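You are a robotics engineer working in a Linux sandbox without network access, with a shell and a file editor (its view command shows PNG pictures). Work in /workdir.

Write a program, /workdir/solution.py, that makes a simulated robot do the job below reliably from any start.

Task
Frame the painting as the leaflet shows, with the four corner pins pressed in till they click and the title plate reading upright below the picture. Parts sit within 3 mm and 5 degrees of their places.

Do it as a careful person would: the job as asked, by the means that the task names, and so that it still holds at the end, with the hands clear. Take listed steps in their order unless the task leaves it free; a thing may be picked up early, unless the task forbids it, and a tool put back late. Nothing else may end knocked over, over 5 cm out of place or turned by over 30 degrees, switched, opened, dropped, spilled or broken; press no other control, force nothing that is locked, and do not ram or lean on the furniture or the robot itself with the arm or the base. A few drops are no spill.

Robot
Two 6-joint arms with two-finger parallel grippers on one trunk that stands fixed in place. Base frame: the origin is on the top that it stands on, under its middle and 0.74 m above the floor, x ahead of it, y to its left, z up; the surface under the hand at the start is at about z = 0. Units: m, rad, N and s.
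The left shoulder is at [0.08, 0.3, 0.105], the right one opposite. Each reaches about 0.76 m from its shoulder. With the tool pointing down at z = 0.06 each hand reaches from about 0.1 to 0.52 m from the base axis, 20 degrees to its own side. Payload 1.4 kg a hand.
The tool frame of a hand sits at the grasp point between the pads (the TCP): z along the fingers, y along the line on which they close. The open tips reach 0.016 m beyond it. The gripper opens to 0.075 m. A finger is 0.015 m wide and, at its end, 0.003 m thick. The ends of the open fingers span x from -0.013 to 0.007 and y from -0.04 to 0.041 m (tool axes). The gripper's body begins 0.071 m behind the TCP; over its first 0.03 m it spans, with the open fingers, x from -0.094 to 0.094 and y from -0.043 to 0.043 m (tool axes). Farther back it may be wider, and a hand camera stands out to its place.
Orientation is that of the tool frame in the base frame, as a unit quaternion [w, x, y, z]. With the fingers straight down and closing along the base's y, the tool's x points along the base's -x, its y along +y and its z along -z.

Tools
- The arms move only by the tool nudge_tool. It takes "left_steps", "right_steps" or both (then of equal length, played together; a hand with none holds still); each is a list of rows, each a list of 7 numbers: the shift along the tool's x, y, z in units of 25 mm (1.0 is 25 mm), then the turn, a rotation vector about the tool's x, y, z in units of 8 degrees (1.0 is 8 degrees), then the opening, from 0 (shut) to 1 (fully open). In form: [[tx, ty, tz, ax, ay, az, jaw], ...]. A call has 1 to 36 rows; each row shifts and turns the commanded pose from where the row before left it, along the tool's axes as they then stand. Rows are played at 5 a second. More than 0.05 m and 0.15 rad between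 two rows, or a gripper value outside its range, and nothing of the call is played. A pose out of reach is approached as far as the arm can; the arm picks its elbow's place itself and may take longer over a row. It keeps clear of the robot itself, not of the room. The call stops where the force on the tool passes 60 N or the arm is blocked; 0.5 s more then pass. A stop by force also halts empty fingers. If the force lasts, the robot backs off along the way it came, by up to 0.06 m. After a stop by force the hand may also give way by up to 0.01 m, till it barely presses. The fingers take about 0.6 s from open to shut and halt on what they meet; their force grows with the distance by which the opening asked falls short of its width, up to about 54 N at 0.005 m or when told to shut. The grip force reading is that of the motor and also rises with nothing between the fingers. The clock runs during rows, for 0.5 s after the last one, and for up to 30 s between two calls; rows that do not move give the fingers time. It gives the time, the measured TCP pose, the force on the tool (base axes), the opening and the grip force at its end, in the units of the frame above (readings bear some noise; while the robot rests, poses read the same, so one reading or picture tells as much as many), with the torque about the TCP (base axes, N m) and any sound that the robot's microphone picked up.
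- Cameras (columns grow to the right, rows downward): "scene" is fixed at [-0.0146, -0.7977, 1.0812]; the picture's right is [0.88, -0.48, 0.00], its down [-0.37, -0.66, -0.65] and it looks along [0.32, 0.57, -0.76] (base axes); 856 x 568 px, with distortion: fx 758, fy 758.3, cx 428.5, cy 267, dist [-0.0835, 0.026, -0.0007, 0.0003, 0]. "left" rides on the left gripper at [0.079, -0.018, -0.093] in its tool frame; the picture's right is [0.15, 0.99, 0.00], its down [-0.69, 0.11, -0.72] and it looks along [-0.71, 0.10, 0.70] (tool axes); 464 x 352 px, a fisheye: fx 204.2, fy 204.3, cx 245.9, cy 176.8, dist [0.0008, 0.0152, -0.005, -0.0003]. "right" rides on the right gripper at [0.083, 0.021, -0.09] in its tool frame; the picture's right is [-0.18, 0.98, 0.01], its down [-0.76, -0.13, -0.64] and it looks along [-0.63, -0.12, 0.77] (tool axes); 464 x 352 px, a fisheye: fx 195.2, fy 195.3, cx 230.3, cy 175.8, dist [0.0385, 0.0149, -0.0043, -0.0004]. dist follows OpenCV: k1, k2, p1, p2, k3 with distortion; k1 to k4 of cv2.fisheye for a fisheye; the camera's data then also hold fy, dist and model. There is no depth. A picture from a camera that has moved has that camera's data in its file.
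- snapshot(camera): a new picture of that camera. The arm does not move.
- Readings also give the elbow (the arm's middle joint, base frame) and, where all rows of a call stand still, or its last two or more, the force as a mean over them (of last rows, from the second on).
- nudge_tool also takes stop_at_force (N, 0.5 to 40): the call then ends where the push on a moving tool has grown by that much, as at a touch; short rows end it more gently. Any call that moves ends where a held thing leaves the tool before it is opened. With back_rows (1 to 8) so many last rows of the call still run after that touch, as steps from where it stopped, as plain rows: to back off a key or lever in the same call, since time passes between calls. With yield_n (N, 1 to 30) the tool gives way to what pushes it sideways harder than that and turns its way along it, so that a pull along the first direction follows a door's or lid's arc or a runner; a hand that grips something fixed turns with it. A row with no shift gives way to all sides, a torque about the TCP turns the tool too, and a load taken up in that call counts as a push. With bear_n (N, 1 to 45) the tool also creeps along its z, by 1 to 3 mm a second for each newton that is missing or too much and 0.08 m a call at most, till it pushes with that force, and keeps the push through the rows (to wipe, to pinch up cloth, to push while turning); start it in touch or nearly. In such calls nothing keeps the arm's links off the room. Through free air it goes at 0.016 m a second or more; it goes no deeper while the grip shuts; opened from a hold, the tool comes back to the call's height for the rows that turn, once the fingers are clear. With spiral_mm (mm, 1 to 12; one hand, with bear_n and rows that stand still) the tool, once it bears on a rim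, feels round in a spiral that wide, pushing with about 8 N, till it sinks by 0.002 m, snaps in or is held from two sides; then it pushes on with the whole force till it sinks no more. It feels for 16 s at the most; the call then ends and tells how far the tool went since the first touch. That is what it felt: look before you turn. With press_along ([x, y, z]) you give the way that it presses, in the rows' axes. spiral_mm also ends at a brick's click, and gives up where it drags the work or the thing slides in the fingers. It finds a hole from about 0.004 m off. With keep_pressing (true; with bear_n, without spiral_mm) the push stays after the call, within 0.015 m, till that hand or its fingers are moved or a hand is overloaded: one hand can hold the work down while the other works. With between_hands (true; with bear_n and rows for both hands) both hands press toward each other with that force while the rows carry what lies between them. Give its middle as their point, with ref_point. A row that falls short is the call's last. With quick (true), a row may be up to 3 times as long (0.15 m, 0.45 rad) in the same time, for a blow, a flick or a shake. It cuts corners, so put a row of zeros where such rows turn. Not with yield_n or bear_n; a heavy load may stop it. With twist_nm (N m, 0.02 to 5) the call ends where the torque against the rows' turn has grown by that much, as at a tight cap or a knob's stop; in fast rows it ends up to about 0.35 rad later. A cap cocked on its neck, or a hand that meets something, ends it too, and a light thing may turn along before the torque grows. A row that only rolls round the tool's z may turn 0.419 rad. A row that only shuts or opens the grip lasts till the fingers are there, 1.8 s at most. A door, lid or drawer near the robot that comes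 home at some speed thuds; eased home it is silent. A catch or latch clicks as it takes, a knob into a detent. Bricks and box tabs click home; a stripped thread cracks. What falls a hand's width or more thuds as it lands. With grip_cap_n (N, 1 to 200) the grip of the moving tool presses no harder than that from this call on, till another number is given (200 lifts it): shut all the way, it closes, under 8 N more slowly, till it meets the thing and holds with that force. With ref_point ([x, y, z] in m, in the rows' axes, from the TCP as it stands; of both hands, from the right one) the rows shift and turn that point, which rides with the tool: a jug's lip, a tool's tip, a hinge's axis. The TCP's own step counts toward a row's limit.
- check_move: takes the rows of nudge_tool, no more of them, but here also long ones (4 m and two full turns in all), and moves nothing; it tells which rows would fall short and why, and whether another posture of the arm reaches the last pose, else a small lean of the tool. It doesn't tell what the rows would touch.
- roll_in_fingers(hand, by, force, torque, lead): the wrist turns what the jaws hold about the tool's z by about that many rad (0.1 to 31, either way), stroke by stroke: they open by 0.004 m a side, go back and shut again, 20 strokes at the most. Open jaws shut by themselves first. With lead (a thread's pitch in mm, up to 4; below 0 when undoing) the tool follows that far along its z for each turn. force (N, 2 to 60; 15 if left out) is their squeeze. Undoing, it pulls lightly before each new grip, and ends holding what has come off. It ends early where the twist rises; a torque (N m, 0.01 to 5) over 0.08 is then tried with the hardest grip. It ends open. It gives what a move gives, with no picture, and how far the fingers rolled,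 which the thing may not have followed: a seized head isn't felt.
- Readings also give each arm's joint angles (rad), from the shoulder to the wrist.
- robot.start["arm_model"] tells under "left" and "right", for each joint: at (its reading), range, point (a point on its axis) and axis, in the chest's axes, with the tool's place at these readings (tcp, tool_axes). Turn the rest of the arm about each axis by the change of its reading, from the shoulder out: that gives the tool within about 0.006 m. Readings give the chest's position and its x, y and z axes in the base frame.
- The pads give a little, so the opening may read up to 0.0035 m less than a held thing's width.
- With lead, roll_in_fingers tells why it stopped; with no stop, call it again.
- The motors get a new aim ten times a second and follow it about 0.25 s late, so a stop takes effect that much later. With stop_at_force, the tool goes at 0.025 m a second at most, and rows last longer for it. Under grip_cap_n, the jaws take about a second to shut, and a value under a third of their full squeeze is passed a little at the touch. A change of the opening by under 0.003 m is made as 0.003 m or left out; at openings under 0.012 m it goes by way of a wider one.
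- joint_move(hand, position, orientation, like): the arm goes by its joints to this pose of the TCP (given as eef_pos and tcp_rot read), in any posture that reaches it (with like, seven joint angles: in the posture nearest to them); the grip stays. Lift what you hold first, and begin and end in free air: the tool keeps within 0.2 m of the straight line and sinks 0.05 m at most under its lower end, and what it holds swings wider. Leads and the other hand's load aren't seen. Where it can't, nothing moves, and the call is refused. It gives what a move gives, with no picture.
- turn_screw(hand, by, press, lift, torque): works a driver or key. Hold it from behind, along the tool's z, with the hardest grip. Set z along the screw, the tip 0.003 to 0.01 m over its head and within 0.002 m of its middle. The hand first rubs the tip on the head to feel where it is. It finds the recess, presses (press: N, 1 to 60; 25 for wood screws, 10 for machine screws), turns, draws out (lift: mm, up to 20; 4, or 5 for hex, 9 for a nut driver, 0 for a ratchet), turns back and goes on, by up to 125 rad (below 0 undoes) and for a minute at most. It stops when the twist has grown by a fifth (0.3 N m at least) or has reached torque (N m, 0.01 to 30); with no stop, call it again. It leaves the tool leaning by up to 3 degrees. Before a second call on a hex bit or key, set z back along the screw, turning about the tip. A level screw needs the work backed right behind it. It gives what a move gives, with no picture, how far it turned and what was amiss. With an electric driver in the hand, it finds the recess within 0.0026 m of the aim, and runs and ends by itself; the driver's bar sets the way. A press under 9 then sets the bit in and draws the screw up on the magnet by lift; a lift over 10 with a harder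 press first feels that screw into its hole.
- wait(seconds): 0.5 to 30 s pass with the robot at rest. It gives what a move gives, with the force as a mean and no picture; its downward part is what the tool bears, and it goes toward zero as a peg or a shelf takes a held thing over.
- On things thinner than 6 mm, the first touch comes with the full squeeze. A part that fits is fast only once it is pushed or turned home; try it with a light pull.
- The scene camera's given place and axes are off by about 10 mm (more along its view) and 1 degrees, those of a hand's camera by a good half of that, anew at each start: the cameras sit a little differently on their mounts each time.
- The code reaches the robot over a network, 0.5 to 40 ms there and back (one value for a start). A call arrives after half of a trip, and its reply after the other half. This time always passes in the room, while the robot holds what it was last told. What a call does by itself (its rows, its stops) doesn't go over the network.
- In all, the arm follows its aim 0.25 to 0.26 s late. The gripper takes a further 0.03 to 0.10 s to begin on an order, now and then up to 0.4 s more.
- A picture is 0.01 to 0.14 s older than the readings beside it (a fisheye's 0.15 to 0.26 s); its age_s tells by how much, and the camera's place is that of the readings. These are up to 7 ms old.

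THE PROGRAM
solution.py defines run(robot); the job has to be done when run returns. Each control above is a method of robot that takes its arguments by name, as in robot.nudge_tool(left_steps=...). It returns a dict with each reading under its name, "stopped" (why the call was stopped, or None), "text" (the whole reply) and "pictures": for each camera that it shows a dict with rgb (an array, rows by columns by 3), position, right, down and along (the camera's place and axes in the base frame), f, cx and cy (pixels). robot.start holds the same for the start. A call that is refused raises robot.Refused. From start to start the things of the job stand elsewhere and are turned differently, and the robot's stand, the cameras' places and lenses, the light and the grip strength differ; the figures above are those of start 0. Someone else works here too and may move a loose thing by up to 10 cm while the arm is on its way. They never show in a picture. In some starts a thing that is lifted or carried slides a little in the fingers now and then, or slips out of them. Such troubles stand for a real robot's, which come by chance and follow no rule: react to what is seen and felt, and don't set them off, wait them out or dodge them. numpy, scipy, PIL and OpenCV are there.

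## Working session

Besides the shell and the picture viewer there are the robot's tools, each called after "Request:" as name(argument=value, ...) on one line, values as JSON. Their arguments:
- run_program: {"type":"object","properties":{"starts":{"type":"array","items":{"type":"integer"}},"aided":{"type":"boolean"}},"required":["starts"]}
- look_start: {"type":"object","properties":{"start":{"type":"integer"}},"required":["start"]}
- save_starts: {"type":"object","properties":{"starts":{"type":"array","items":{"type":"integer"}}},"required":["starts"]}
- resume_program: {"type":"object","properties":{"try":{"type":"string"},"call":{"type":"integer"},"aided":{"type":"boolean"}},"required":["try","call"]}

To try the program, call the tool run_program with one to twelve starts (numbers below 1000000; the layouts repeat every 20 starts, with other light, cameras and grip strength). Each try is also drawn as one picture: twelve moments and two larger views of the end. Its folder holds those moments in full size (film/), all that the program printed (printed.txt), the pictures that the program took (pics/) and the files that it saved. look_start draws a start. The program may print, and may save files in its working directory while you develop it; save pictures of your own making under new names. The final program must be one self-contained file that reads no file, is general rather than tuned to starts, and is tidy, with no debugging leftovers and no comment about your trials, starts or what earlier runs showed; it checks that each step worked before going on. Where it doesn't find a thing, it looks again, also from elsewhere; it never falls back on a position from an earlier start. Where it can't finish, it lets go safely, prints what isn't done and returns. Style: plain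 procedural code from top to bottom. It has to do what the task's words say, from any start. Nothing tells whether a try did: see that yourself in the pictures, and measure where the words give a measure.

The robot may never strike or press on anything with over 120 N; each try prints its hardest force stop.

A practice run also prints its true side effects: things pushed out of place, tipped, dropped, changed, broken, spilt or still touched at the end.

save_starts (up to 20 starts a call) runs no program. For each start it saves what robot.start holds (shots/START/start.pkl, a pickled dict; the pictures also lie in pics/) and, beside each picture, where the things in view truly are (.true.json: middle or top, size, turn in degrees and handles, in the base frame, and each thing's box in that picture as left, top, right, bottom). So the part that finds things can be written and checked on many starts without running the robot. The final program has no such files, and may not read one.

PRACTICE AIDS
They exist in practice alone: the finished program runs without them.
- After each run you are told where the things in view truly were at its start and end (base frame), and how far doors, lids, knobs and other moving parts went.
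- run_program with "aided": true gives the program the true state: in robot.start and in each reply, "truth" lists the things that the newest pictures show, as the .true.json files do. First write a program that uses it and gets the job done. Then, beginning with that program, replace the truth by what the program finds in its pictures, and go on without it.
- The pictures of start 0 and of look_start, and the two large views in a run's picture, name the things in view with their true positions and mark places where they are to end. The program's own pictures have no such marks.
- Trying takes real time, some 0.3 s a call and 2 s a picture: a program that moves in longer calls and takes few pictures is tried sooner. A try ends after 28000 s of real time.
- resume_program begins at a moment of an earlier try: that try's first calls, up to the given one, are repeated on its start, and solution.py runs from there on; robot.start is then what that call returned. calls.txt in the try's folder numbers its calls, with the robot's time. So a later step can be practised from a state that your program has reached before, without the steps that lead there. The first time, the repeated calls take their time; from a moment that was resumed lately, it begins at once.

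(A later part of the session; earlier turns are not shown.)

```bash
cd /workdir && cat src/70_grasps* src/72_handling*
```

```text
# ---------------------------------------------------------------- choosing how to hold a part

HOVER = 0.035


def holds_for(job, part):
    """All ways to hold a part: the arm, the hand's pose in the part's frame, the width between the pads and a cost."""
    if part.kind in job.holds:
        return job.holds[part.kind]
    if part.is_rail:
        places = np.r_[np.arange(-0.075, 0.08, 0.025), -part.span - 0.02, part.span + 0.02]
        pinches = [(frame((x, 0, 0)) @ turn(x=roll), width, 8 * abs(x) + 3 * (abs(x) > 0.1) + roll) for x in places
                   for roll, width in ((0, 2 * RAIL_HALF), (np.pi / 2, RAIL_HEIGHT))]
    elif part.kind == "pin":
        pinches = [(frame(), 2 * HEAD[0][0], 0.0),
                   (frame(part.boxes.mean((0, 1)) * 2 - part.middle) @ turn(x=np.pi / 2), HEAD[-1][1] - SHAFT[-1][1], 3.0)]
    else:
        body = frame(UP * PLATE[2] / 2 - part.middle)
        pinches = [(body, 2 * PLATE[1], 0.0), (body @ turn(z=np.pi / 2), 2 * PLATE[0], 1.0), (body @ turn(x=np.pi / 2), PLATE[2], 1.0)]
    holds = job.holds[part.kind] = []
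    for arm, (pinch, width, cost), lean, flip, depth in product(job.arms, pinches, range(0, 360, 9), (0, np.pi), (0.004, 0.002, 0.0)):
        hand = frame(part.middle) @ pinch
        hand = frame(hand[:3, 3] * job.scale, hand[:3, :3]) @ turn(y=lean * DEG) @ turn(z=flip) @ DOWN @ frame(UP * depth)
        room = gap(moved(hand, hand_shape(arm, 0)[-15:]), [block(frame(), part.points.min(0), part.points.max(0))])
        if room > 0.02:
            holds.append(SimpleNamespace(arm=arm, hand=hand, width=width * job.scale, cost=cost + 100 * (0.004 - depth) + 0.02 / room))
    return holds


def finger_room(arm, hand, opening, things):
    """The hand's room from obstacles, allowing for more doubt farther from the fingertips."""
    shape = hand_shape(arm, min(opening, FULL_OPENING))
    return gap(moved(hand, np.c_[shape[:, :3], shape[:, 3] - 0.04 * shape[:, 2]]), things)


def strain(job, hold, pose, things, worst=np.inf):
    """How awkward it is to use a hold on a part at this pose; infinite where it cannot be done or exceeds the worst."""
    arm, hand = hold.arm, pose @ hold.hand
    cost = hold.cost + 3 * (1 + hand[2, 2])
    if hand[2, 2] > -0.5 or abs(hand[2, 1]) > 0.6 or cost > worst:
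        return np.inf
    joints = joints_for(arm, hand)
    ease = min(slack(arm, joints), slack(arm, joints_for(arm, raised(hand, HOVER))))
    cost += 0.1 / max(ease, 0.01) + 5 * max(0, 0.9 - joints[2])
    if ease < 0.07 or cost > worst:
        return np.inf
    room = min(finger_room(arm, hand, hold.width + 0.008, things), finger_room(arm, hand, hold.width, things))
    if room < 0.001 or elbow_room(job, arm, joints, hold.width + 0.008, alone=True) < 0.004:
        return np.inf
    return cost + 0.002 / room + 3 * abs(hand[2, 1])


def alike(part, pose):
    """The poses in which a part looks the same as in this one."""
    return [pose @ turn(z=angle) for angle in np.arange(0, 2 * np.pi, 2 * np.pi / dict(pin=24, plate=1).get(part.kind, 2))]


def rolled(part, pose):
    """The poses that a lying part may have once the fingers have shut on it: they square a rail, and a pin is round."""
    if part.kind == "pin":
        return [pose @ turn(z=math.atan2(pose[2, 1], pose[2, 0]) + angle * DEG) for angle in (0, -15, 15, -30, 30)]
    if part.is_rail:
        return [pose @ frame(part.middle) @ turn(x=-wrapped(math.atan2(pose[2, 1], pose[2, 2]), np.pi / 2)) @ frame(-part.middle)]
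    return [pose]


def easiest(job, holds, poses, things, worst=np.inf):
    """For each hold that can be used at one of the poses: its least strain, the hold and that pose."""
    options = []
    for hold in holds:
        best = worst, None
        for pose in poses:
            cost = strain(job, hold, pose, things, best[0])
            if cost < best[0]:
                best = cost, pose
        options += [(best[0], hold, best[1])] * (best[1] is not None)
    return sorted(options, key=lambda option: option[0])


def things_near(job, part, pose):
    return [thing for thing in clutter(job, part) + floors(job) if distance_to(thing, pose[:3, 3]) < 0.25]


def ways_to_set(job, part, holds, goals, things, worst=np.inf):
    """The holds that suit one of the goals; a rail that is set down at a slant must also be in reach once it is level."""
    options = easiest(job, holds, goals, things, worst)
    if part.is_rail:
        options = [(max(cost, strain(job, hold, rolled(part, goal)[0], [])), hold, goal) for cost, hold, goal in options]
    return [option for option in options if option[0] < worst]


def best_move(job, part, takes, goals):
    """The cheapest of the ways to take a part that also lets it be set down at one of the goals, or None."""
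    move, things = None, things_near(job, part, goals[0])
    for cost, hold, start in takes:
        for more, _, goal in ways_to_set(job, part, [hold], goals, things, move.cost - cost if move else np.inf):
            move = SimpleNamespace(cost=cost + more, hold=hold, start=start, goal=goal)
    return move


def ways_to_take(job, part, pose, holds):
    return easiest(job, holds, rolled(part, pose), things_near(job, part, pose))


def resting_places(job, part):
    """Poses, drawn at random, in which the part could lie on the board or the table well clear of everything."""
    balls, things = part_balls(job, part), clutter(job, part) + furniture(job) + [block(job.painting, *np.outer((-1, 1), np.r_[MOUNT + 0.01, 0.05]))]
    for x, y, yaw in job.dice.uniform([-0.4, -0.3, -np.pi], [0.5, 0.14, np.pi], (4000, 3)):
        level = flat(x, y, 0, yaw)
        ends = put(level, grid((np.abs(balls[:, :3]).max(), 0), 0.005)[0])
        if within(ends, BOARD * job.scale - 0.02).mean() > 0.8 or not within(ends, BOARD * job.scale + 0.025).any():
            pose = lying(job, part, job.board @ level, job.dice.choice([-np.pi / 2, 0, np.pi / 2]) * (part.kind == "plate"))
            if gap(moved(pose, balls), things) > 0.025 and put(job.board, ends)[:, 0].min() > 0.14:
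                yield pose


def detour(job, part, takes, at_goal):
    """A move that lays the part down where it can be taken better, or None. at_goal lists the holds that suit its seat."""
    best = None
    for pose, _ in zip(resting_places(job, part), range(120)):
        onward, things = 25 + 5 * abs(pose[2, 2] - 1), things_near(job, part, pose)
        for cost, hold, _ in at_goal:
            onward = min([onward] + [cost + more for more, _, _ in easiest(job, [hold], rolled(part, pose), things, onward - cost)])
        move = best_move(job, part, takes, rolled(part, pose)) if best is None or onward < best.cost else None
        if move and (best is None or 0.6 * move.cost + onward < best.cost):
            best, best.cost = move, 0.6 * move.cost + onward
    return best


def handiness(job, part, goals):
    """A rough cost of getting the part to one of the goals, which are given in the painting's frame."""
    takes = ways_to_take(job, part, part.pose, holds_for(job, part))
    move = best_move(job, part, takes, [job.painting @ goal for goal in goals])
    return min(move.cost if move else 99, 7 + takes[0][0] if takes else 99)


def next_move(job, part, goals, detours):
    """The move that best brings the part on toward one of the goals, or None, and whether it ends there."""
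    holds = holds_for(job, part)
    takes = ways_to_take(job, part, part.pose, holds)
    direct = best_move(job, part, takes, goals)
    if not takes or direct and direct.cost < 6 + 3 * detours:
        return direct, True
    other_way = detour(job, part, takes, ways_to_set(job, part, holds, goals, things_near(job, part, goals[0])))
    if direct and (other_way is None or direct.cost < other_way.cost + 2 + 3 * detours):
        return direct, True
    return other_way, False


# ---------------------------------------------------------------- taking and carrying

def hover(job, arm, hand, jaw=None):
    """Go to just above a pose of the hand, with the other arm out of the way, and take a picture."""
    park(job, other(job, arm))
    travel(job, arm, joints_for(arm, raised(hand, HOVER)), jaw)
    return look(job, arm.name)


def lower(job, arm, hand, tolerance=0.0012):
    """Come down from above to a pose in free air, correcting on the way."""
    for height in (0.02, 0.008):
        glide(job, arm, raised(hand, height), 0.006)
    steer(job, arm, np.zeros(3), hand[:3, 3], tolerance, 5)


def rise(job, arm, back=(0, 0, 0), height=HOVER):
    """Draw back from a touch, then go straight up."""
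    start = frame(back) @ hand_now(arm)
    play(job, arm, [joints_for(arm, start)] * 2 + line(arm, start, raised(start, height + 0.005), 0.006))


def widest_opening(job, part, hold, hand, most=0.026):
    """How far the fingers can open round a part without touching anything else."""
    things = clutter(job, part)
    for extra in np.arange(most, 0.008, -0.003):
        if min(finger_room(hold.arm, raised(hand, up), hold.width + extra, things) for up in (0, 0.01, 0.02)) > 0.003:
            return hold.width + extra
    return hold.width + 0.008


def take(job, part, move):
    """Pick a part up, after a last look at it from just above. Tells whether it is in the hand."""
    hold, arm = move.hold, move.hold.arm
    planned = move.start @ hold.hand
    pinch = inv(part.pose) @ planned
    if not find_again(job, part, hover(job, arm, planned, FULL_OPENING)):
        return False
    hand = part.pose @ pinch
    say("take", part.name, arm.name, "score", round(part.score, 2), mm(inv(planned) @ hand), "cost", round(move.cost, 1), hand[:3, 2].round(2))  #DEBUG
    if norm((hand - planned)[:3, 3]) > 0.009 or norm(rotvec(inv(planned) @ hand)) > 0.2:
        return False
    set_jaw(job, arm, widest_opening(job, part, hold, hand))
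    lower(job, arm, hand)
    set_jaw(job, arm, 0.0)
    off = inv(hand_now(arm)) @ hand
    say("  opening", arm.opening, round(hold.width, 4), mm(off))  #DEBUG
    if not -0.004 < arm.opening - hold.width < 0.0015:
        set_jaw(job, arm, max(arm.opening, hold.width) + 0.008)
        rise(job, arm)
        return False
    arm.held, part.hold, part.seat = part, hold, None
    part.grip = frame(off[:3, 3] * [1, 0, 1], rot(rotvec(off) * [0, 1, 0])) @ inv(hold.hand)
    rise(job, arm)
    return True


def still_held(arm):
    part = arm.held
    if arm.opening < 0.003:
        part.pose = part.grip = arm.held = None
        raise Trouble(f"the {part.name} slipped out of the fingers")


def check_grip(job, arm, view):
    """Make sure that the part is still held, and see whether it has slid in the fingers."""
    still_held(arm)
    part, hand = arm.held, view.pose @ inv(arm.mount)
    if part.is_rail:
        pivot, leeway = hand @ frame(axes=part.grip[:3, :3]), (6, 1, 2, 0.2, 2, 0.7)
    else:
        pivot, leeway = hand, (3, 0.7, 1.5, 0.5, 3, 1)
    pose, score = locate(job, part, [view], hand @ part.grip, pivot, leeway, 10)
    slip = inv(hand) @ pose @ inv(part.grip)
    say("  in hand", round(score, 2), mm(slip), arm.opening)  #DEBUG
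    keep("hand", job, part, view)  #DEBUG
    if score > 0.35:
        trust = 1.0 if norm(slip[:3, 3]) > 0.004 or norm(rotvec(slip)) > 2.5 * DEG else 0.4
        part.grip = frame(trust * slip[:3, 3], rot(trust * rotvec(slip))) @ part.grip


def bring(job, arm, goal):
    """Carry the held part to just above a pose given in the painting's frame."""
    for _ in range(3):
        planned = job.painting @ goal @ inv(arm.held.grip)
        view = hover(job, arm, planned)
        follow_painting(job, view)
        check_grip(job, arm, view)
        if norm((job.painting @ goal @ inv(arm.held.grip) - planned)[:3, 3]) < 0.012:
            return view
    raise Trouble("the painting or the part in the hand keeps moving")


def let_go(job, arm, extra=0.01):
    part = arm.held
    part.pose, part.grip, arm.held = hand_now(arm) @ part.grip, None, None
    set_jaw(job, arm, arm.opening + extra)


def lay_down(job, arm, pose):
    """Lay the held part down at a free place."""
    check_grip(job, arm, hover(job, arm, pose @ inv(arm.held.grip)))
    lower(job, arm, raised(pose, 0.001) @ inv(arm.held.grip), 0.002)
    let_go(job, arm)
    rise(job, arm)


def empty_hands(job):
    """Lay down whatever is held."""
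    for arm in job.arms:
        part = arm.held
        if part is not None:
            rise(job, arm, height=0.02)
            hold = SimpleNamespace(arm=arm, hand=inv(part.grip), width=part.hold.width, cost=0.0)
            move = detour(job, part, [(0.0, hold, None), (1.0, part.hold, None)], [])
            if move is None:
                raise Trouble(f"there is no place to lay the {part.name} down")
            lay_down(job, arm, move.goal)


def slide(job, arm, way, target):
    """Move the hand in a direction till it is level with a point, or till something holds it back by a few newtons."""
    for stroke in range(6):
        short = (target - hand_now(arm)[:3, 3]) @ way
        if short > 0.0005:
            shift(job, arm, way * (min(0.7 * short + 0.0005, 0.0025) if stroke else short), 0.0015)


def poke_pose(job, spot, way):
    """The arm whose shut fingertips best push on a spot in a level direction, with its poses before and at the touch."""
    best, things = (np.inf, None, None, None), [thing for thing in clutter(job) + floors(job) if distance_to(thing, spot) < 0.2]
    for arm, yaw, lean, side in product(job.arms, range(0, 360, 15), range(-40, 41, 10), range(-30, 31, 15)):
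        hand = flat(*spot, math.atan2(way[1], way[0]) + yaw * DEG) @ turn(y=lean * DEG) @ turn(x=side * DEG) @ DOWN
        balls = moved(hand, hand_balls(0))
        ahead, height = (balls[:, :3] - spot) @ way + balls[:, 3], balls[:, 2] - spot[2]
        tip, flank = ahead[height < 0.006].max(), ahead[height < 0.016].max()
        hold = SimpleNamespace(arm=arm, hand=frame(-way * (flank + 0.008)) @ hand, width=0.0, cost=400 * (flank - tip))
        cost = strain(job, hold, frame(), things, best[0])
        if cost < best[0]:
            best = cost, arm, hold.hand, frame(-way * (tip + flank) / 2) @ hand
    return best[1:]


def poke(job, spot, way, distance):
    """Push lightly on a spot with the shut fingertips; spot and direction are in the painting's frame. Tells whether a hand could."""
    arm, start, touch = poke_pose(job, put(job.painting, spot), job.painting[:3, :3] @ way)
    if arm is None:
        return False
    start, end = inv(job.painting) @ start, put(inv(job.painting), touch[:3, 3]) + np.multiply(way, distance)
    follow_painting(job, hover(job, arm, job.painting @ start, 0.0))
    lower(job, arm, job.painting @ start)
    slide(job, arm, job.painting[:3, :3] @ way, put(job.painting, end))
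    say("  poke", arm.name, start[:3, 2].round(2), start[:3, 0].round(2), ((put(inv(job.painting), hand_now(arm)[:3, 3]) - end) * 1000).round(1), arm.force)  #DEBUG
    rise(job, arm, job.painting[:3, :3] @ way * -0.006)
    return True


def draw(job, part, way, distance):
    """Move a laid rail sideways with the inside of one finger. The direction is in the painting's frame."""
    holds = [hold for hold in holds_for(job, part) if abs(hold.hand[0, 3]) < 0.08]
    for _, hold, start in ways_to_take(job, part, job.painting @ raised(part.seat, 0.003), holds)[:1]:
        hand = inv(job.painting) @ frame((part.pose - start)[:3, 3] * [1, 1, 0]) @ start @ hold.hand
        follow_painting(job, hover(job, hold.arm, job.painting @ hand, hold.width + 0.014))
        hand, way = job.painting @ hand, job.painting[:3, :3] @ way
        lower(job, hold.arm, hand)
        slide(job, hold.arm, way, hand[:3, 3] + way * (0.007 + distance))
        say("  draw", part.name, hold.arm.name, round(distance, 4), ((hand_now(hold.arm) - hand)[:3, 3] @ job.painting[:3, :3] * 1000).round(1))  #DEBUG
        rise(job, hold.arm, -0.006 * way)


def jostle(job, part):
    """Push a part that the fingers cannot get round toward more open ground."""
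    balls, things = moved(part.pose, part_balls(job, part)), clutter(job, part) + furniture(job)
    strokes = [(ball, rot(UP * angle * DEG)[:, 0]) for ball in balls[::1 + len(balls) // 6] for angle in range(0, 360, 30)]
    strokes.sort(key=lambda stroke: job.dice.uniform(0, 0.005) - gap(moved(frame(0.025 * stroke[1]), balls), things))
    for ball, way in strokes:
        spot = np.r_[ball[:2], put(part.pose, part.middle)[2] - 0.003] - way * ball[3]
        track = np.c_[np.linspace(spot - 0.012 * way, spot + 0.022 * way, 9), np.full(9, 0.004)]
        if gap(track, things) > 0.002 and poke(job, put(inv(job.painting), spot), way @ job.painting[:3, :3], 0.025):
            return
    raise Trouble(f"the {part.name} lies where no hand can get at it")


def handiest(job, parts, goals_for):
    """The part that is easiest to bring to one of its goals. Where all that are known are awkward, the others are looked for."""
    for looked in (False, True):
        known = [part for part in parts if part.pose is not None]
        costs = [handiness(job, part, goals_for(part)) + part.tries for part in known]
        if looked or min(costs, default=99) < 20:
            return known[np.argmin(costs)]
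        find_all(job, parts)


def fetch(job, parts, goals_for):
    """Get one of the parts into a hand, held so that it can be put at one of its goals. Returns the arm and that goal.

    goals_for(part) lists the goals in the painting's frame. Where need be, the part is laid down and taken anew.
    """
    part, detours = None, 0
    for attempt in range(10):
        if attempt % 3 == 0 or part.pose is None:
            part = handiest(job, parts, goals_for)
        part.tries += 1
        if not inspect(job, part):
            continue
        move, last = next_move(job, part, [job.painting @ goal for goal in goals_for(part)], detours)
        say("plan", part.name, put(inv(job.board), part.pose[:3, 3]).round(3), move and (round(move.cost, 1), last))  #DEBUG
        if move is None:
            jostle(job, part)
        elif take(job, part, move):
            if last:
                return move.hold.arm, inv(job.painting) @ move.goal
            lay_down(job, move.hold.arm, move.goal)
            detours += 1
    raise Trouble(f"the {parts[0].name} could not be picked up")
```

```bash
cd /workdir && cat src/80_rails* src/62_looks* src/60_survey*
```

```text
# ---------------------------------------------------------------- the rails

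SHY = 0.012


def seat_of(job, kind, side):
    """A rail's place in the painting's frame, on the side where x or y has the given sign."""
    return flat(0, side * CORNER[1] * job.scale, 0, 0) if kind == "long" else flat(side * CORNER[0] * job.scale, 0, 0, np.pi / 2)


def misses(job, part):
    """How far a laid rail's two holes are from their places, in the painting's frame."""
    return holes_of(job, part, inv(job.painting) @ part.pose) - holes_of(job, part, part.seat)


def see_rail(job, part):
    """Measure by its holes how a rail lies at its seat. Returns how far they are from their places."""
    guesses = holes_of(job, part, job.painting @ part.seat)
    views = views_of_painting(job, guesses, 0.16)
    keep("rail", job, part, views)  #DEBUG
    if part.kind == "long":
        part.pose, score = locate(job, part, views, job.painting @ part.seat, job.painting @ part.seat, (4, 3, 0.05, 0.05, 0.03, 1), 8)
        found = score > 0.45
    else:
        (a, first), (b, second) = (find_hole(views, frame(guess, job.painting[:3, :3]) @ frame((0, -0.006, 0.005)),
                                             HOLE_RADIUS * job.scale, (0.01, 0.018, 0.008)) for guess in guesses)
        along = unit(b - a)
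        across = unit(np.cross(UP, along))
        found = min(first, second) >= 2 and abs(norm(b - a) - 2 * part.span * job.scale) < 0.003
        if found:
            part.pose = frame((a + b) / 2, np.c_[along, across, np.cross(along, across)]) @ frame(-UP * RAIL_HEIGHT * job.scale)
    say("  see", part.name, found, (misses(job, part) * 1000).round(1).tolist()); truth(job, "")  #DEBUG
    if not found:
        raise Trouble(f"the {part.name} does not lie as it should")
    return misses(job, part)


def clear_the_way(job):
    """Lay aside what lies where the frame is to be, the uppermost first."""
    reach = (CORNER + OVERHANG) * job.scale + 0.012
    for _ in range(12):
        zone = block(job.painting, (-reach[0], -reach[1] - 0.025, -0.03), (*reach, 0.05))
        loose = [part for part in job.parts if part.pose is not None and part.seat is None]
        in_the_way = [part for part in loose if gap(moved(part.pose, part_balls(job, part)), [zone]) < 0]
        if not in_the_way:
            return
        part = max(in_the_way, key=lambda part: put(part.pose, part.middle)[2])
        if inspect(job, part):
            holds = holds_for(job, part)
            move = detour(job, part, ways_to_take(job, part, part.pose, holds), [(0.0, hold, None) for hold in holds[::5]])
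            say("clear", part.name, move and move.cost)  #DEBUG
            if move is None:
                jostle(job, part)
            elif take(job, part, move):
                lay_down(job, move.hold.arm, move.goal)


def lay_long_rail(job, part, side):
    """Set a long rail down beside the raised canvas and draw it against it with the outer finger."""
    seat = seat_of(job, "long", side)
    arm, goal = fetch(job, [part], lambda part: alike(part, frame((0, side * 0.005, 0.0015)) @ seat))
    bring(job, arm, goal)
    hand, inward = job.painting @ goal @ inv(part.grip), -side * job.painting[:3, 1]
    lower(job, arm, hand)
    let_go(job, arm, 0.005)
    part.pose, part.seat = job.painting @ seat, seat
    slide(job, arm, UP, hand[:3, 3] + 0.001 * UP)
    slide(job, arm, inward, hand[:3, 3] + 0.009 * inward)
    rise(job, arm, -0.003 * inward)


def line_up(job, part, side):
    """Check that a laid long rail lies along the canvas, and draw it there where it is a little off."""
    for _ in range(4):
        x, y, _ = see_rail(job, part).T
        if abs(x[0]) > 0.007 or np.abs(y).max() > 0.008:
            break
        if (side * y).min() < -0.002:
            draw(job, part, (0, side, 0), 0.002 - (side * y).min())
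        elif (side * y).max() > 0.0015:
            draw(job, part, (0, -side, 0), 0.002 + (side * y).mean())
        else:
            return
    raise Trouble(f"the {part.name} does not lie along the canvas")


def lap(job, arm, goal, side):
    """Work the held short rail into the long rails' notches: its inner edge dips in first and sweeps them into line."""
    part, out = arm.held, side * job.painting[:3, 0]
    notches = [side * misses(job, rail)[:, 0].mean() for rail in job.parts if rail.kind == "long"]
    level = frame(axes=(turn(y=side * 16 * DEG) @ goal)[:3, :3])

    def hand(outward, depth, roll):
        place = side * (CORNER[0] * job.scale + outward), -SHY, (RAIL_HEIGHT + RAIL_HALF * math.sin(roll * DEG)) * job.scale - depth
        return job.painting @ frame(place) @ turn(y=-side * roll * DEG) @ level @ inv(part.grip)

    def rep(tag): say("  ", tag, ((put(inv(job.painting) @ hand_now(arm), part.grip[:3, 3]) - (side * CORNER[0] * job.scale, 0, 0)) * 1000).round(1), arm.force[2], end="")  #DEBUG
    lower(job, arm, hand(max(notches) + 0.006, 0.003, 16), 0.0009)
    rep("lowered")  #DEBUG
    swept = hand(min(notches) - 0.003, 0.003, 16)
    slide(job, arm, -out, swept[:3, 3])
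    rep("swept")  #DEBUG
    glide(job, arm, frame(out * ((hand_now(arm) - swept)[:3, 3] @ out)) @ hand(min(notches) - 0.007, 0.007, 0), 0.003)
    rep("down")  #DEBUG
    slide(job, arm, out, hand(0.0025, 0.007, 0)[:3, 3])
    rep("back")  #DEBUG


def lay_short_rail(job, side):
    """Lap a short rail a little shy of its place, then push it along by its end till it drops flush."""
    seat = seat_of(job, "short", side)
    loose = [part for part in job.parts if part.kind == "short" and not part.done]
    dipped = frame(seat[:3, 3] + (side * 0.004, -SHY, RAIL_HEIGHT * job.scale)) @ turn(y=-side * 16 * DEG) @ turn(z=np.pi / 2)
    arm, goal = fetch(job, loose, lambda part: alike(part, dipped))
    part = arm.held
    bring(job, arm, goal)
    lap(job, arm, goal, side)
    let_go(job, arm)
    rise(job, arm)
    part.seat = seat
    return part


def settle(job, part, side, top, bottom):
    """Coax a lapped short rail down flush: push it along, draw the top rail in under it, or draw it off the canvas's edge."""
    pokes = draws = outward = 0
    while True:
        x, y, z = see_rail(job, part).T
        if z.mean() < 0.0011 and z.max() < 0.002:
            for rail, place in ((bottom, x[0]), (top, x[1])):
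                rail.pose = frame(job.painting[:3, 0] * (place - misses(job, rail)[0, 0])) @ rail.pose
            return
        if z.mean() > 0.0105 or y.mean() > 0.006 or pokes + draws > 5 or outward > 1:
            raise Trouble(f"the {part.name} does not drop into the notches")
        if z.max() < 0.0055:
            draw(job, part, (side, 0, 0), 0.0015)
            outward += 1
        elif z[0] < 0.0055 and pokes > draws:
            draw(job, top, (0, -1, 0), 0.002 + misses(job, top)[:, 1].mean())
            draws += 1
        else:
            end = put(inv(job.painting) @ part.pose, np.array([-part.span - OVERHANG, 0, 0]) * job.scale)
            poke(job, np.r_[end[:2], 0.011], (0, 1, 0), 0.0017 - y.mean() + 0.0007 * pokes)
            pokes += 1


def find_pins_anew(job):
    """The pins roll when the board is jogged."""
    pins = [part for part in job.parts if part.kind == "pin"]
    for part in pins:
        part.pose = None
    find_all(job, pins, 2)


def build_frame(job, top, bottom):
    """Lay the long rails, then the short ones. Rails that were laid before are checked, and done again where they have shifted."""
    short_rails = [part for part in job.parts if part.kind == "short"]
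    for part in short_rails:
        if not (part.done and top.done and bottom.done):
            part.seat, part.done = None, False
    for part, side in ((top, 1), (bottom, -1)):
        clear_the_way(job)
        if not part.done:
            lay_long_rail(job, part, side)
        part.done = False
        line_up(job, part, side)
        part.done = True
    if not any(part.done for part in short_rails):
        find_pins_anew(job)
    for side in (1, -1):
        clear_the_way(job)
        part = next((part for part in short_rails if part.done and side * part.seat[0, 3] > 0), None) or lay_short_rail(job, side)
        part.done = False
        settle(job, part, side, top, bottom)
        part.done = True


def find_all(job, parts, rounds=4):
    """Look round, ever more widely, till all the parts are found. One of them will do in the end."""
    missing = [part for part in parts if part.pose is None]
    sides = job.arms[1:] if all(part.kind == "pin" for part in missing) else job.arms[::-1]
    for arms, patches in [(sides, NEAR), (sides, FAR), (job.arms, NEAR), (job.arms, FAR)][:rounds]:
        if any(part.pose is None for part in parts):
            find_parts(job, look_round(job, arms, patches), missing)
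    if all(part.pose is None for part in parts):
        raise Trouble(f"the {parts[0].name} was not found")


def find_again(job, part, view, any_way_up=False):
    """Refine a part's pose in a fresh view, or search the view for it where it has moved. Tells whether it was found."""
    slanting = on_the_frame(job, part, part.pose)
    leeway = dict(pin=(2, 5, 0.8, 0.1, 1, 5), plate=(2.5, 2.5, 0.8, 1.5, 2, 3)).get(part.kind, (5, 5, 4, 10, 2, 2) if slanting else (5, 5, 1.5, 0.5, 1.5, 4))
    pose, part.score = with_title(job, part, *locate(job, part, [view], part.pose, level_frame(part, part.pose), leeway, 8), view)
    if any_way_up and (slanting or not part.is_rail):
        pose, part.score = max((pose, 0.9 * part.score), identify(job, [view], part, level_frame(part, part.pose)), key=lambda found: found[1])
    keep("again", job, part, view)  #DEBUG
    if part.score < ENOUGH[part.kind] - 0.12 * (part.seat is not None) or is_taken(job, part, pose):
        say("  not at its place", part.name, round(part.score, 2))  #DEBUG
        part.pose = part.seat = None
        find_parts(job, [view], [part])
        return part.pose is not None
    if part.is_rail and not slanting:
        resting = lying(job, part, level_frame(part, pose), round(math.atan2(pose[2, 1], pose[2, 2]) / (np.pi / 2)) * np.pi / 2)
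        if norm(holes_of(job, part, resting) - holes_of(job, part, pose)).max() < 0.006:
            pose, _ = locate(job, part, [view], resting, level_frame(part, resting), (3, 2, 0.05, 0.05, 0.03, 1), 3)
    part.pose = pose
    return True


def nearer_arm_first(job, point):
    return sorted(job.arms, key=lambda arm: norm(arm.base - point))


def close_look(job, points, distance, liking=from_above, height=0.05):
    """A view of the points by the nearer arm that is free and can take one, or None."""
    for arm in nearer_arm_first(job, points[0]):
        if arm.held is None:
            if other(job, arm).held is None:
                park(job, other(job, arm))
            view = go_and_look(job, arm, points, distance, liking, height)
            if view is not None:
                return view
    return None


def inspect(job, part):
    """Take a close look at a lying part, and at the plate's face. Returns the view if the part was found in it."""
    for _ in range(2):
        points = put(part.pose, np.vstack([part.middle, part.points[::5]]) * job.scale)
        facing = unit(1.2 * UP + part.pose[:3, 2] * (part.kind == "plate"))
        view = close_look(job, points, 0.17 if part.is_rail else 0.15, lambda eye, target: unit(eye - target) @ facing)
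        if view is None:
            raise Trouble(f"no camera can get near the {part.name}")
        if not find_again(job, part, view, True):
            return None
        if part.kind != "plate" or read_title(job, part.pose, view) is not None:
            break
    return view


def views_of_painting(job, marks, distance):
    """Views tied to the canvas that show each of the marks on the frame from two well separated sides."""
    views, rings = [], np.vstack([rim(mark, 0.012, count=12)[:, :3] for mark in marks])
    points = np.vstack([marks.mean(0), rings, put(job.painting, grid(CANVAS * job.scale * 0.7, 0.07).reshape(-1, 3))])

    def liking(eye, target):
        apart = [norm(unit(eye - mark) - unit(view.pose[:3, 3] - mark)) for view in views for mark in marks]
        return 0.5 * min(apart + [0.8]) + min(unit(eye - marks)[:, 2].min(), 0.65)

    for _ in range(4):
        view = close_look(job, points, distance, liking)
        if view is not None and (anchor if views else follow_painting)(job, view):
            views.append(view)
        if np.min(sum(in_sight(view, rings).reshape(len(marks), -1).all(1) for view in views)) >= 2:
            break
    if not views:
        raise Trouble("the painting is out of sight")
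    return views


def sort_long_rails(job):
    """Returns the plain long rail and the one that is drilled for the plate."""
    rails = [part for part in job.parts if part.kind == "long"]
    for part in rails:
        find_all(job, [part])
        view = inspect(job, part)
        if view is None:
            raise Trouble(f"the {part.name} has gone from its place")
        places = grid((0.006, 0.003), 0.001).reshape(-1, 3) + UP * RAIL_HEIGHT * job.scale
        part.drilled = sum(darkness(view, part.pose, places + (x * job.scale, 0, 0), PEG_HOLE) for x in (-PEG_PLACE, PEG_PLACE)).max()
    say("drilled", [round(part.drilled, 2) for part in rails])  #DEBUG
    return sorted(rails, key=lambda part: part.drilled)


# ---------------------------------------------------------------- finding the parts

MAP_CELL = 0.003
NEAR = [(0.17, -0.14), (0.2, 0.08), (0.38, 0.1), (0.38, -0.12), (0.28, 0.0)]
FAR = [(0.1, 0.12), (0.3, 0.24), (0.52, 0.18), (0.62, -0.05), (0.6, -0.3), (0.45, -0.42), (0.15, -0.3)]
ENOUGH = dict(long=0.52, short=0.52, plate=0.55, pin=0.66)


def look_round(job, arms, patches):
    """Views from above of patches of ground, each on the arm's own side of the board."""
    views = []
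    for arm in arms:
        park(job, other(job, arm))
        for x, y in patches:
            patch = put(job.board, grid((0.14, 0.14), 0.028).reshape(-1, 3) + (-arm.side * x, y, 0.0))
            covered = sum((view_quality(view, patch) for view in views), job.dice.uniform(size=len(patch)))
            view = go_and_look(job, arm, np.vstack([patch.mean(0), patch[np.argsort(covered)[:50]]]), 0.25, height=0.09)
            views += [view] if view else []
    return views


def view_quality(view, points):
    """How closely and how squarely a view shows the ground at these points."""
    clear = sample(blur(cv2.erode(view.clear, np.ones((9, 9)), borderValue=0), 2), pixels(view, points))
    return clear * (view.pose[2, 3] - points[..., 2]) / norm(points - view.pose[:3, 3]) ** 2


def behind(view, obstacle, points):
    into, half = obstacle
    return hidden(put(into, view.pose[:3, 3]), put(into, points).reshape(-1, 3), np.array([[-half, half]])).reshape(points.shape[:-1])


def colour_map(job, views, places):
    """The colours that the views show at places given in the painting's frame."""
    points = put(job.board, places)
    total, weights = 0.0, 0.01
    for view in views:
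        weight = (view_quality(view, points) * ~behind(view, leaflet(job), points))[..., None] ** 3
        total, weights = total + weight * sample(blur(view.log, 0.7), pixels(view, points)), weights + weight
    return np.float32(total / weights)


def rail_likeness(job, colours, places):
    """Rails are warmer in colour than the table and the canvas, and darker than the board and the mount."""
    on_board, local = within(places, BOARD * job.scale + 0.002), put(inv(job.painting) @ job.board, places)
    on_painting, on_canvas = within(local, MOUNT * job.scale + 0.003), within(local, CANVAS * job.scale - 0.003)
    warm, light = warmth(colours), colours[..., 1]
    dark = (cv2.morphologyEx(light, cv2.MORPH_CLOSE, np.ones((31, 31))) - light) / 0.6 + warm / 0.3
    dark[on_painting] -= np.percentile(dark[on_painting & ~on_canvas], 40)
    return np.where(on_board & ~on_canvas, dark, (warm - np.median(warm[~on_board & (light > 2)])) / 0.2) * (light > 2)


def sightings(job, colours, places, part, count):
    """The level frames at which a colour map most looks like the part."""
    likeness = np.tanh(np.maximum(rail_likeness(job, colours, places) if part.is_rail else brass(colours) / 0.3, 0))
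    half = part.points.max(0)[:2] * job.scale
    angles = np.arange(0, 180, dict(pin=180, plate=10).get(part.kind, 3)) * DEG
    responses = []
    for angle in angles:
        over = np.abs(put(turn(z=-angle), grid([half[0] + 0.02] * 2, MAP_CELL))[..., :2]) - half
        inner, ring, ends = over.max(-1) < 0, (over.max(-1) > 0.003) & (over.max(-1) < 0.013), 1 + 3 * (over[..., 0] > -0.015)
        responses.append(cv2.filter2D(likeness, -1, inner * ends / (inner * ends).sum() - ring * ends / (ring * ends).sum()))
    best, angle = np.max(responses, axis=0), angles[np.argmax(responses, axis=0)]
    found = []
    while len(found) < count and best.max() > 0.1:
        peak = np.unravel_index(best.argmax(), best.shape)
        level = flat(*places[peak], angle[peak])
        best[within(put(inv(level), places), half * 1.2 + 0.004)] = 0
        if not is_taken(job, part, job.board @ level):
            found.append(job.board @ level)
    return found


def grounded(job, part, pose):
    """The pose moved up or down till the part touches the table, the board, the painting or the frame."""
    rails = [block(rail.pose, *box * job.scale) for rail in job.parts if rail.is_rail and rail.done for box in rail.boxes]
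    inside = [(put(into @ pose, part.points * job.scale), half) for into, half in floors(job) + fixtures(job)[:2] + rails]
    return raised(pose, max((half[2] - points[within(points, half[:2]), 2]).max(initial=-1) for points, half in inside))


def lying(job, part, level, roll):
    """The part's pose when it lies along a level frame, rolled by an angle; a pin is tipped toward its head by it."""
    tipped = (turn(y=np.pi / 2 + roll) if part.kind == "pin" else turn(x=roll)) @ frame(-part.middle * job.scale)
    pitches = np.array(dict(pin=[], plate=[5, 15, 25]).get(part.kind, [0.5, 1, 1.5, 2.5, 3.5, 5]))
    poses = [grounded(job, part, level @ turn(y=pitch * DEG) @ tipped) for pitch in np.r_[0, pitches, -pitches]]
    return min(poses, key=lambda pose: put(pose, part.middle * job.scale)[2])


def on_the_frame(job, part, pose):
    """Whether a rail at this pose would lie on the long rails, where it can come to rest at any slant."""
    return (part.kind == "short" and any(rail.done for rail in job.parts)
            and within(put(inv(job.painting), pose[:3, 3]), CORNER + OVERHANG))


def best_views(job, views, part, pose):
    """The two views that show a part best."""
    points = put(pose, part.points * job.scale)
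    worth = [(view_quality(view, points) * ~behind(view, fixtures(job)[-1], points)).mean() * in_sight(view, points).mean() for view in views]
    return [views[i] for i in np.argsort(worth)[:-3:-1] if worth[i] > 0.5 * max(worth)]


def identify(job, views, part, level):
    """Try the ways in which the part could lie at a level frame. Returns the best pose and its score."""
    if part.kind == "pin":
        ways, leeway = [(yaw, 0, 1.0) for yaw in range(0, 360, 45)] + [(0, 90, 0.85)], (4, 4, 1, 0.1, 1.5, 20)
    elif part.kind == "plate":
        ways, leeway = [(0, roll, 1.0 - 0.1 * (roll % 90 > 0)) for roll in (0, 54, -54, 90, -90, 180)], (4, 4, 1, 2, 3, 6)
    elif on_the_frame(job, part, level):
        ways, leeway = [(0, roll, 1.0 - abs(roll) / 900) for roll in (0, 30, -30, 90, -90, 180)], (6, 4, 4, 10, 2, 2)
    else:
        ways, leeway = [(0, roll, 1.0 if roll == 0 else 0.8) for roll in (0, 90, -90, 180)], (6, 4, 2, 1, 1, 2)
    best = None, 0.0
    for yaw, roll, trust in ways:
        guess = lying(job, part, level @ turn(z=yaw * DEG), roll * DEG)
        fits = [with_title(job, part, *locate(job, part, [view], guess, level_frame(part, guess), leeway, 6), view)
                for view in best_views(job, views, part, guess)]
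        score = trust * np.mean([score for _, score in fits] or [0])
        if score > best[1]:
            best = fits[0][0], score
    return best


def same_place(job, part, pose, known):
    """Whether a part at this pose would mostly be where a known part is."""
    mine, theirs = moved(pose, part_balls(job, part)), moved(known.pose, part_balls(job, known))
    return (cdist(mine[:, :2], theirs[:, :2]) < theirs[:, 3] + 0.004 * (part.is_rail or not known.is_rail)).any(1) @ mine[:, 3] > 0.4 * mine[:, 3].sum()


def is_taken(job, part, pose):
    """Whether another part is known to be at this place; small parts can lie on the frame."""
    others = [known for known in job.parts if known is not part and known.pose is not None]
    return any(same_place(job, part, pose, known) for known in others if part.is_rail or not (known.is_rail and known.done))


def find_parts(job, views, parts):
    """Give those of the parts whose place is not known the best fitting places in the views."""
    places = grid((0.64, 0.49), MAP_CELL) + (0.16, -0.07, 0)
    colours = colour_map(job, views, places) if views else None
    for kinds, count in ((("long", "short"), 6), (("plate",), 3), (("pin",), 10)):
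        options = []
        for kind in kinds:
            for part in [part for part in parts if part.kind == kind and part.pose is None and views][:1]:
                options += [identify(job, views, part, level) + (kind,) for level in sightings(job, colours, places, part, count)]
        for pose, score, kind in sorted(options, key=lambda option: -option[1]):
            for part in [part for part in parts if part.kind == kind and part.pose is None][:1]:
                if score > ENOUGH[kind] and not is_taken(job, part, pose):
                    part.pose, part.score = pose, score
```

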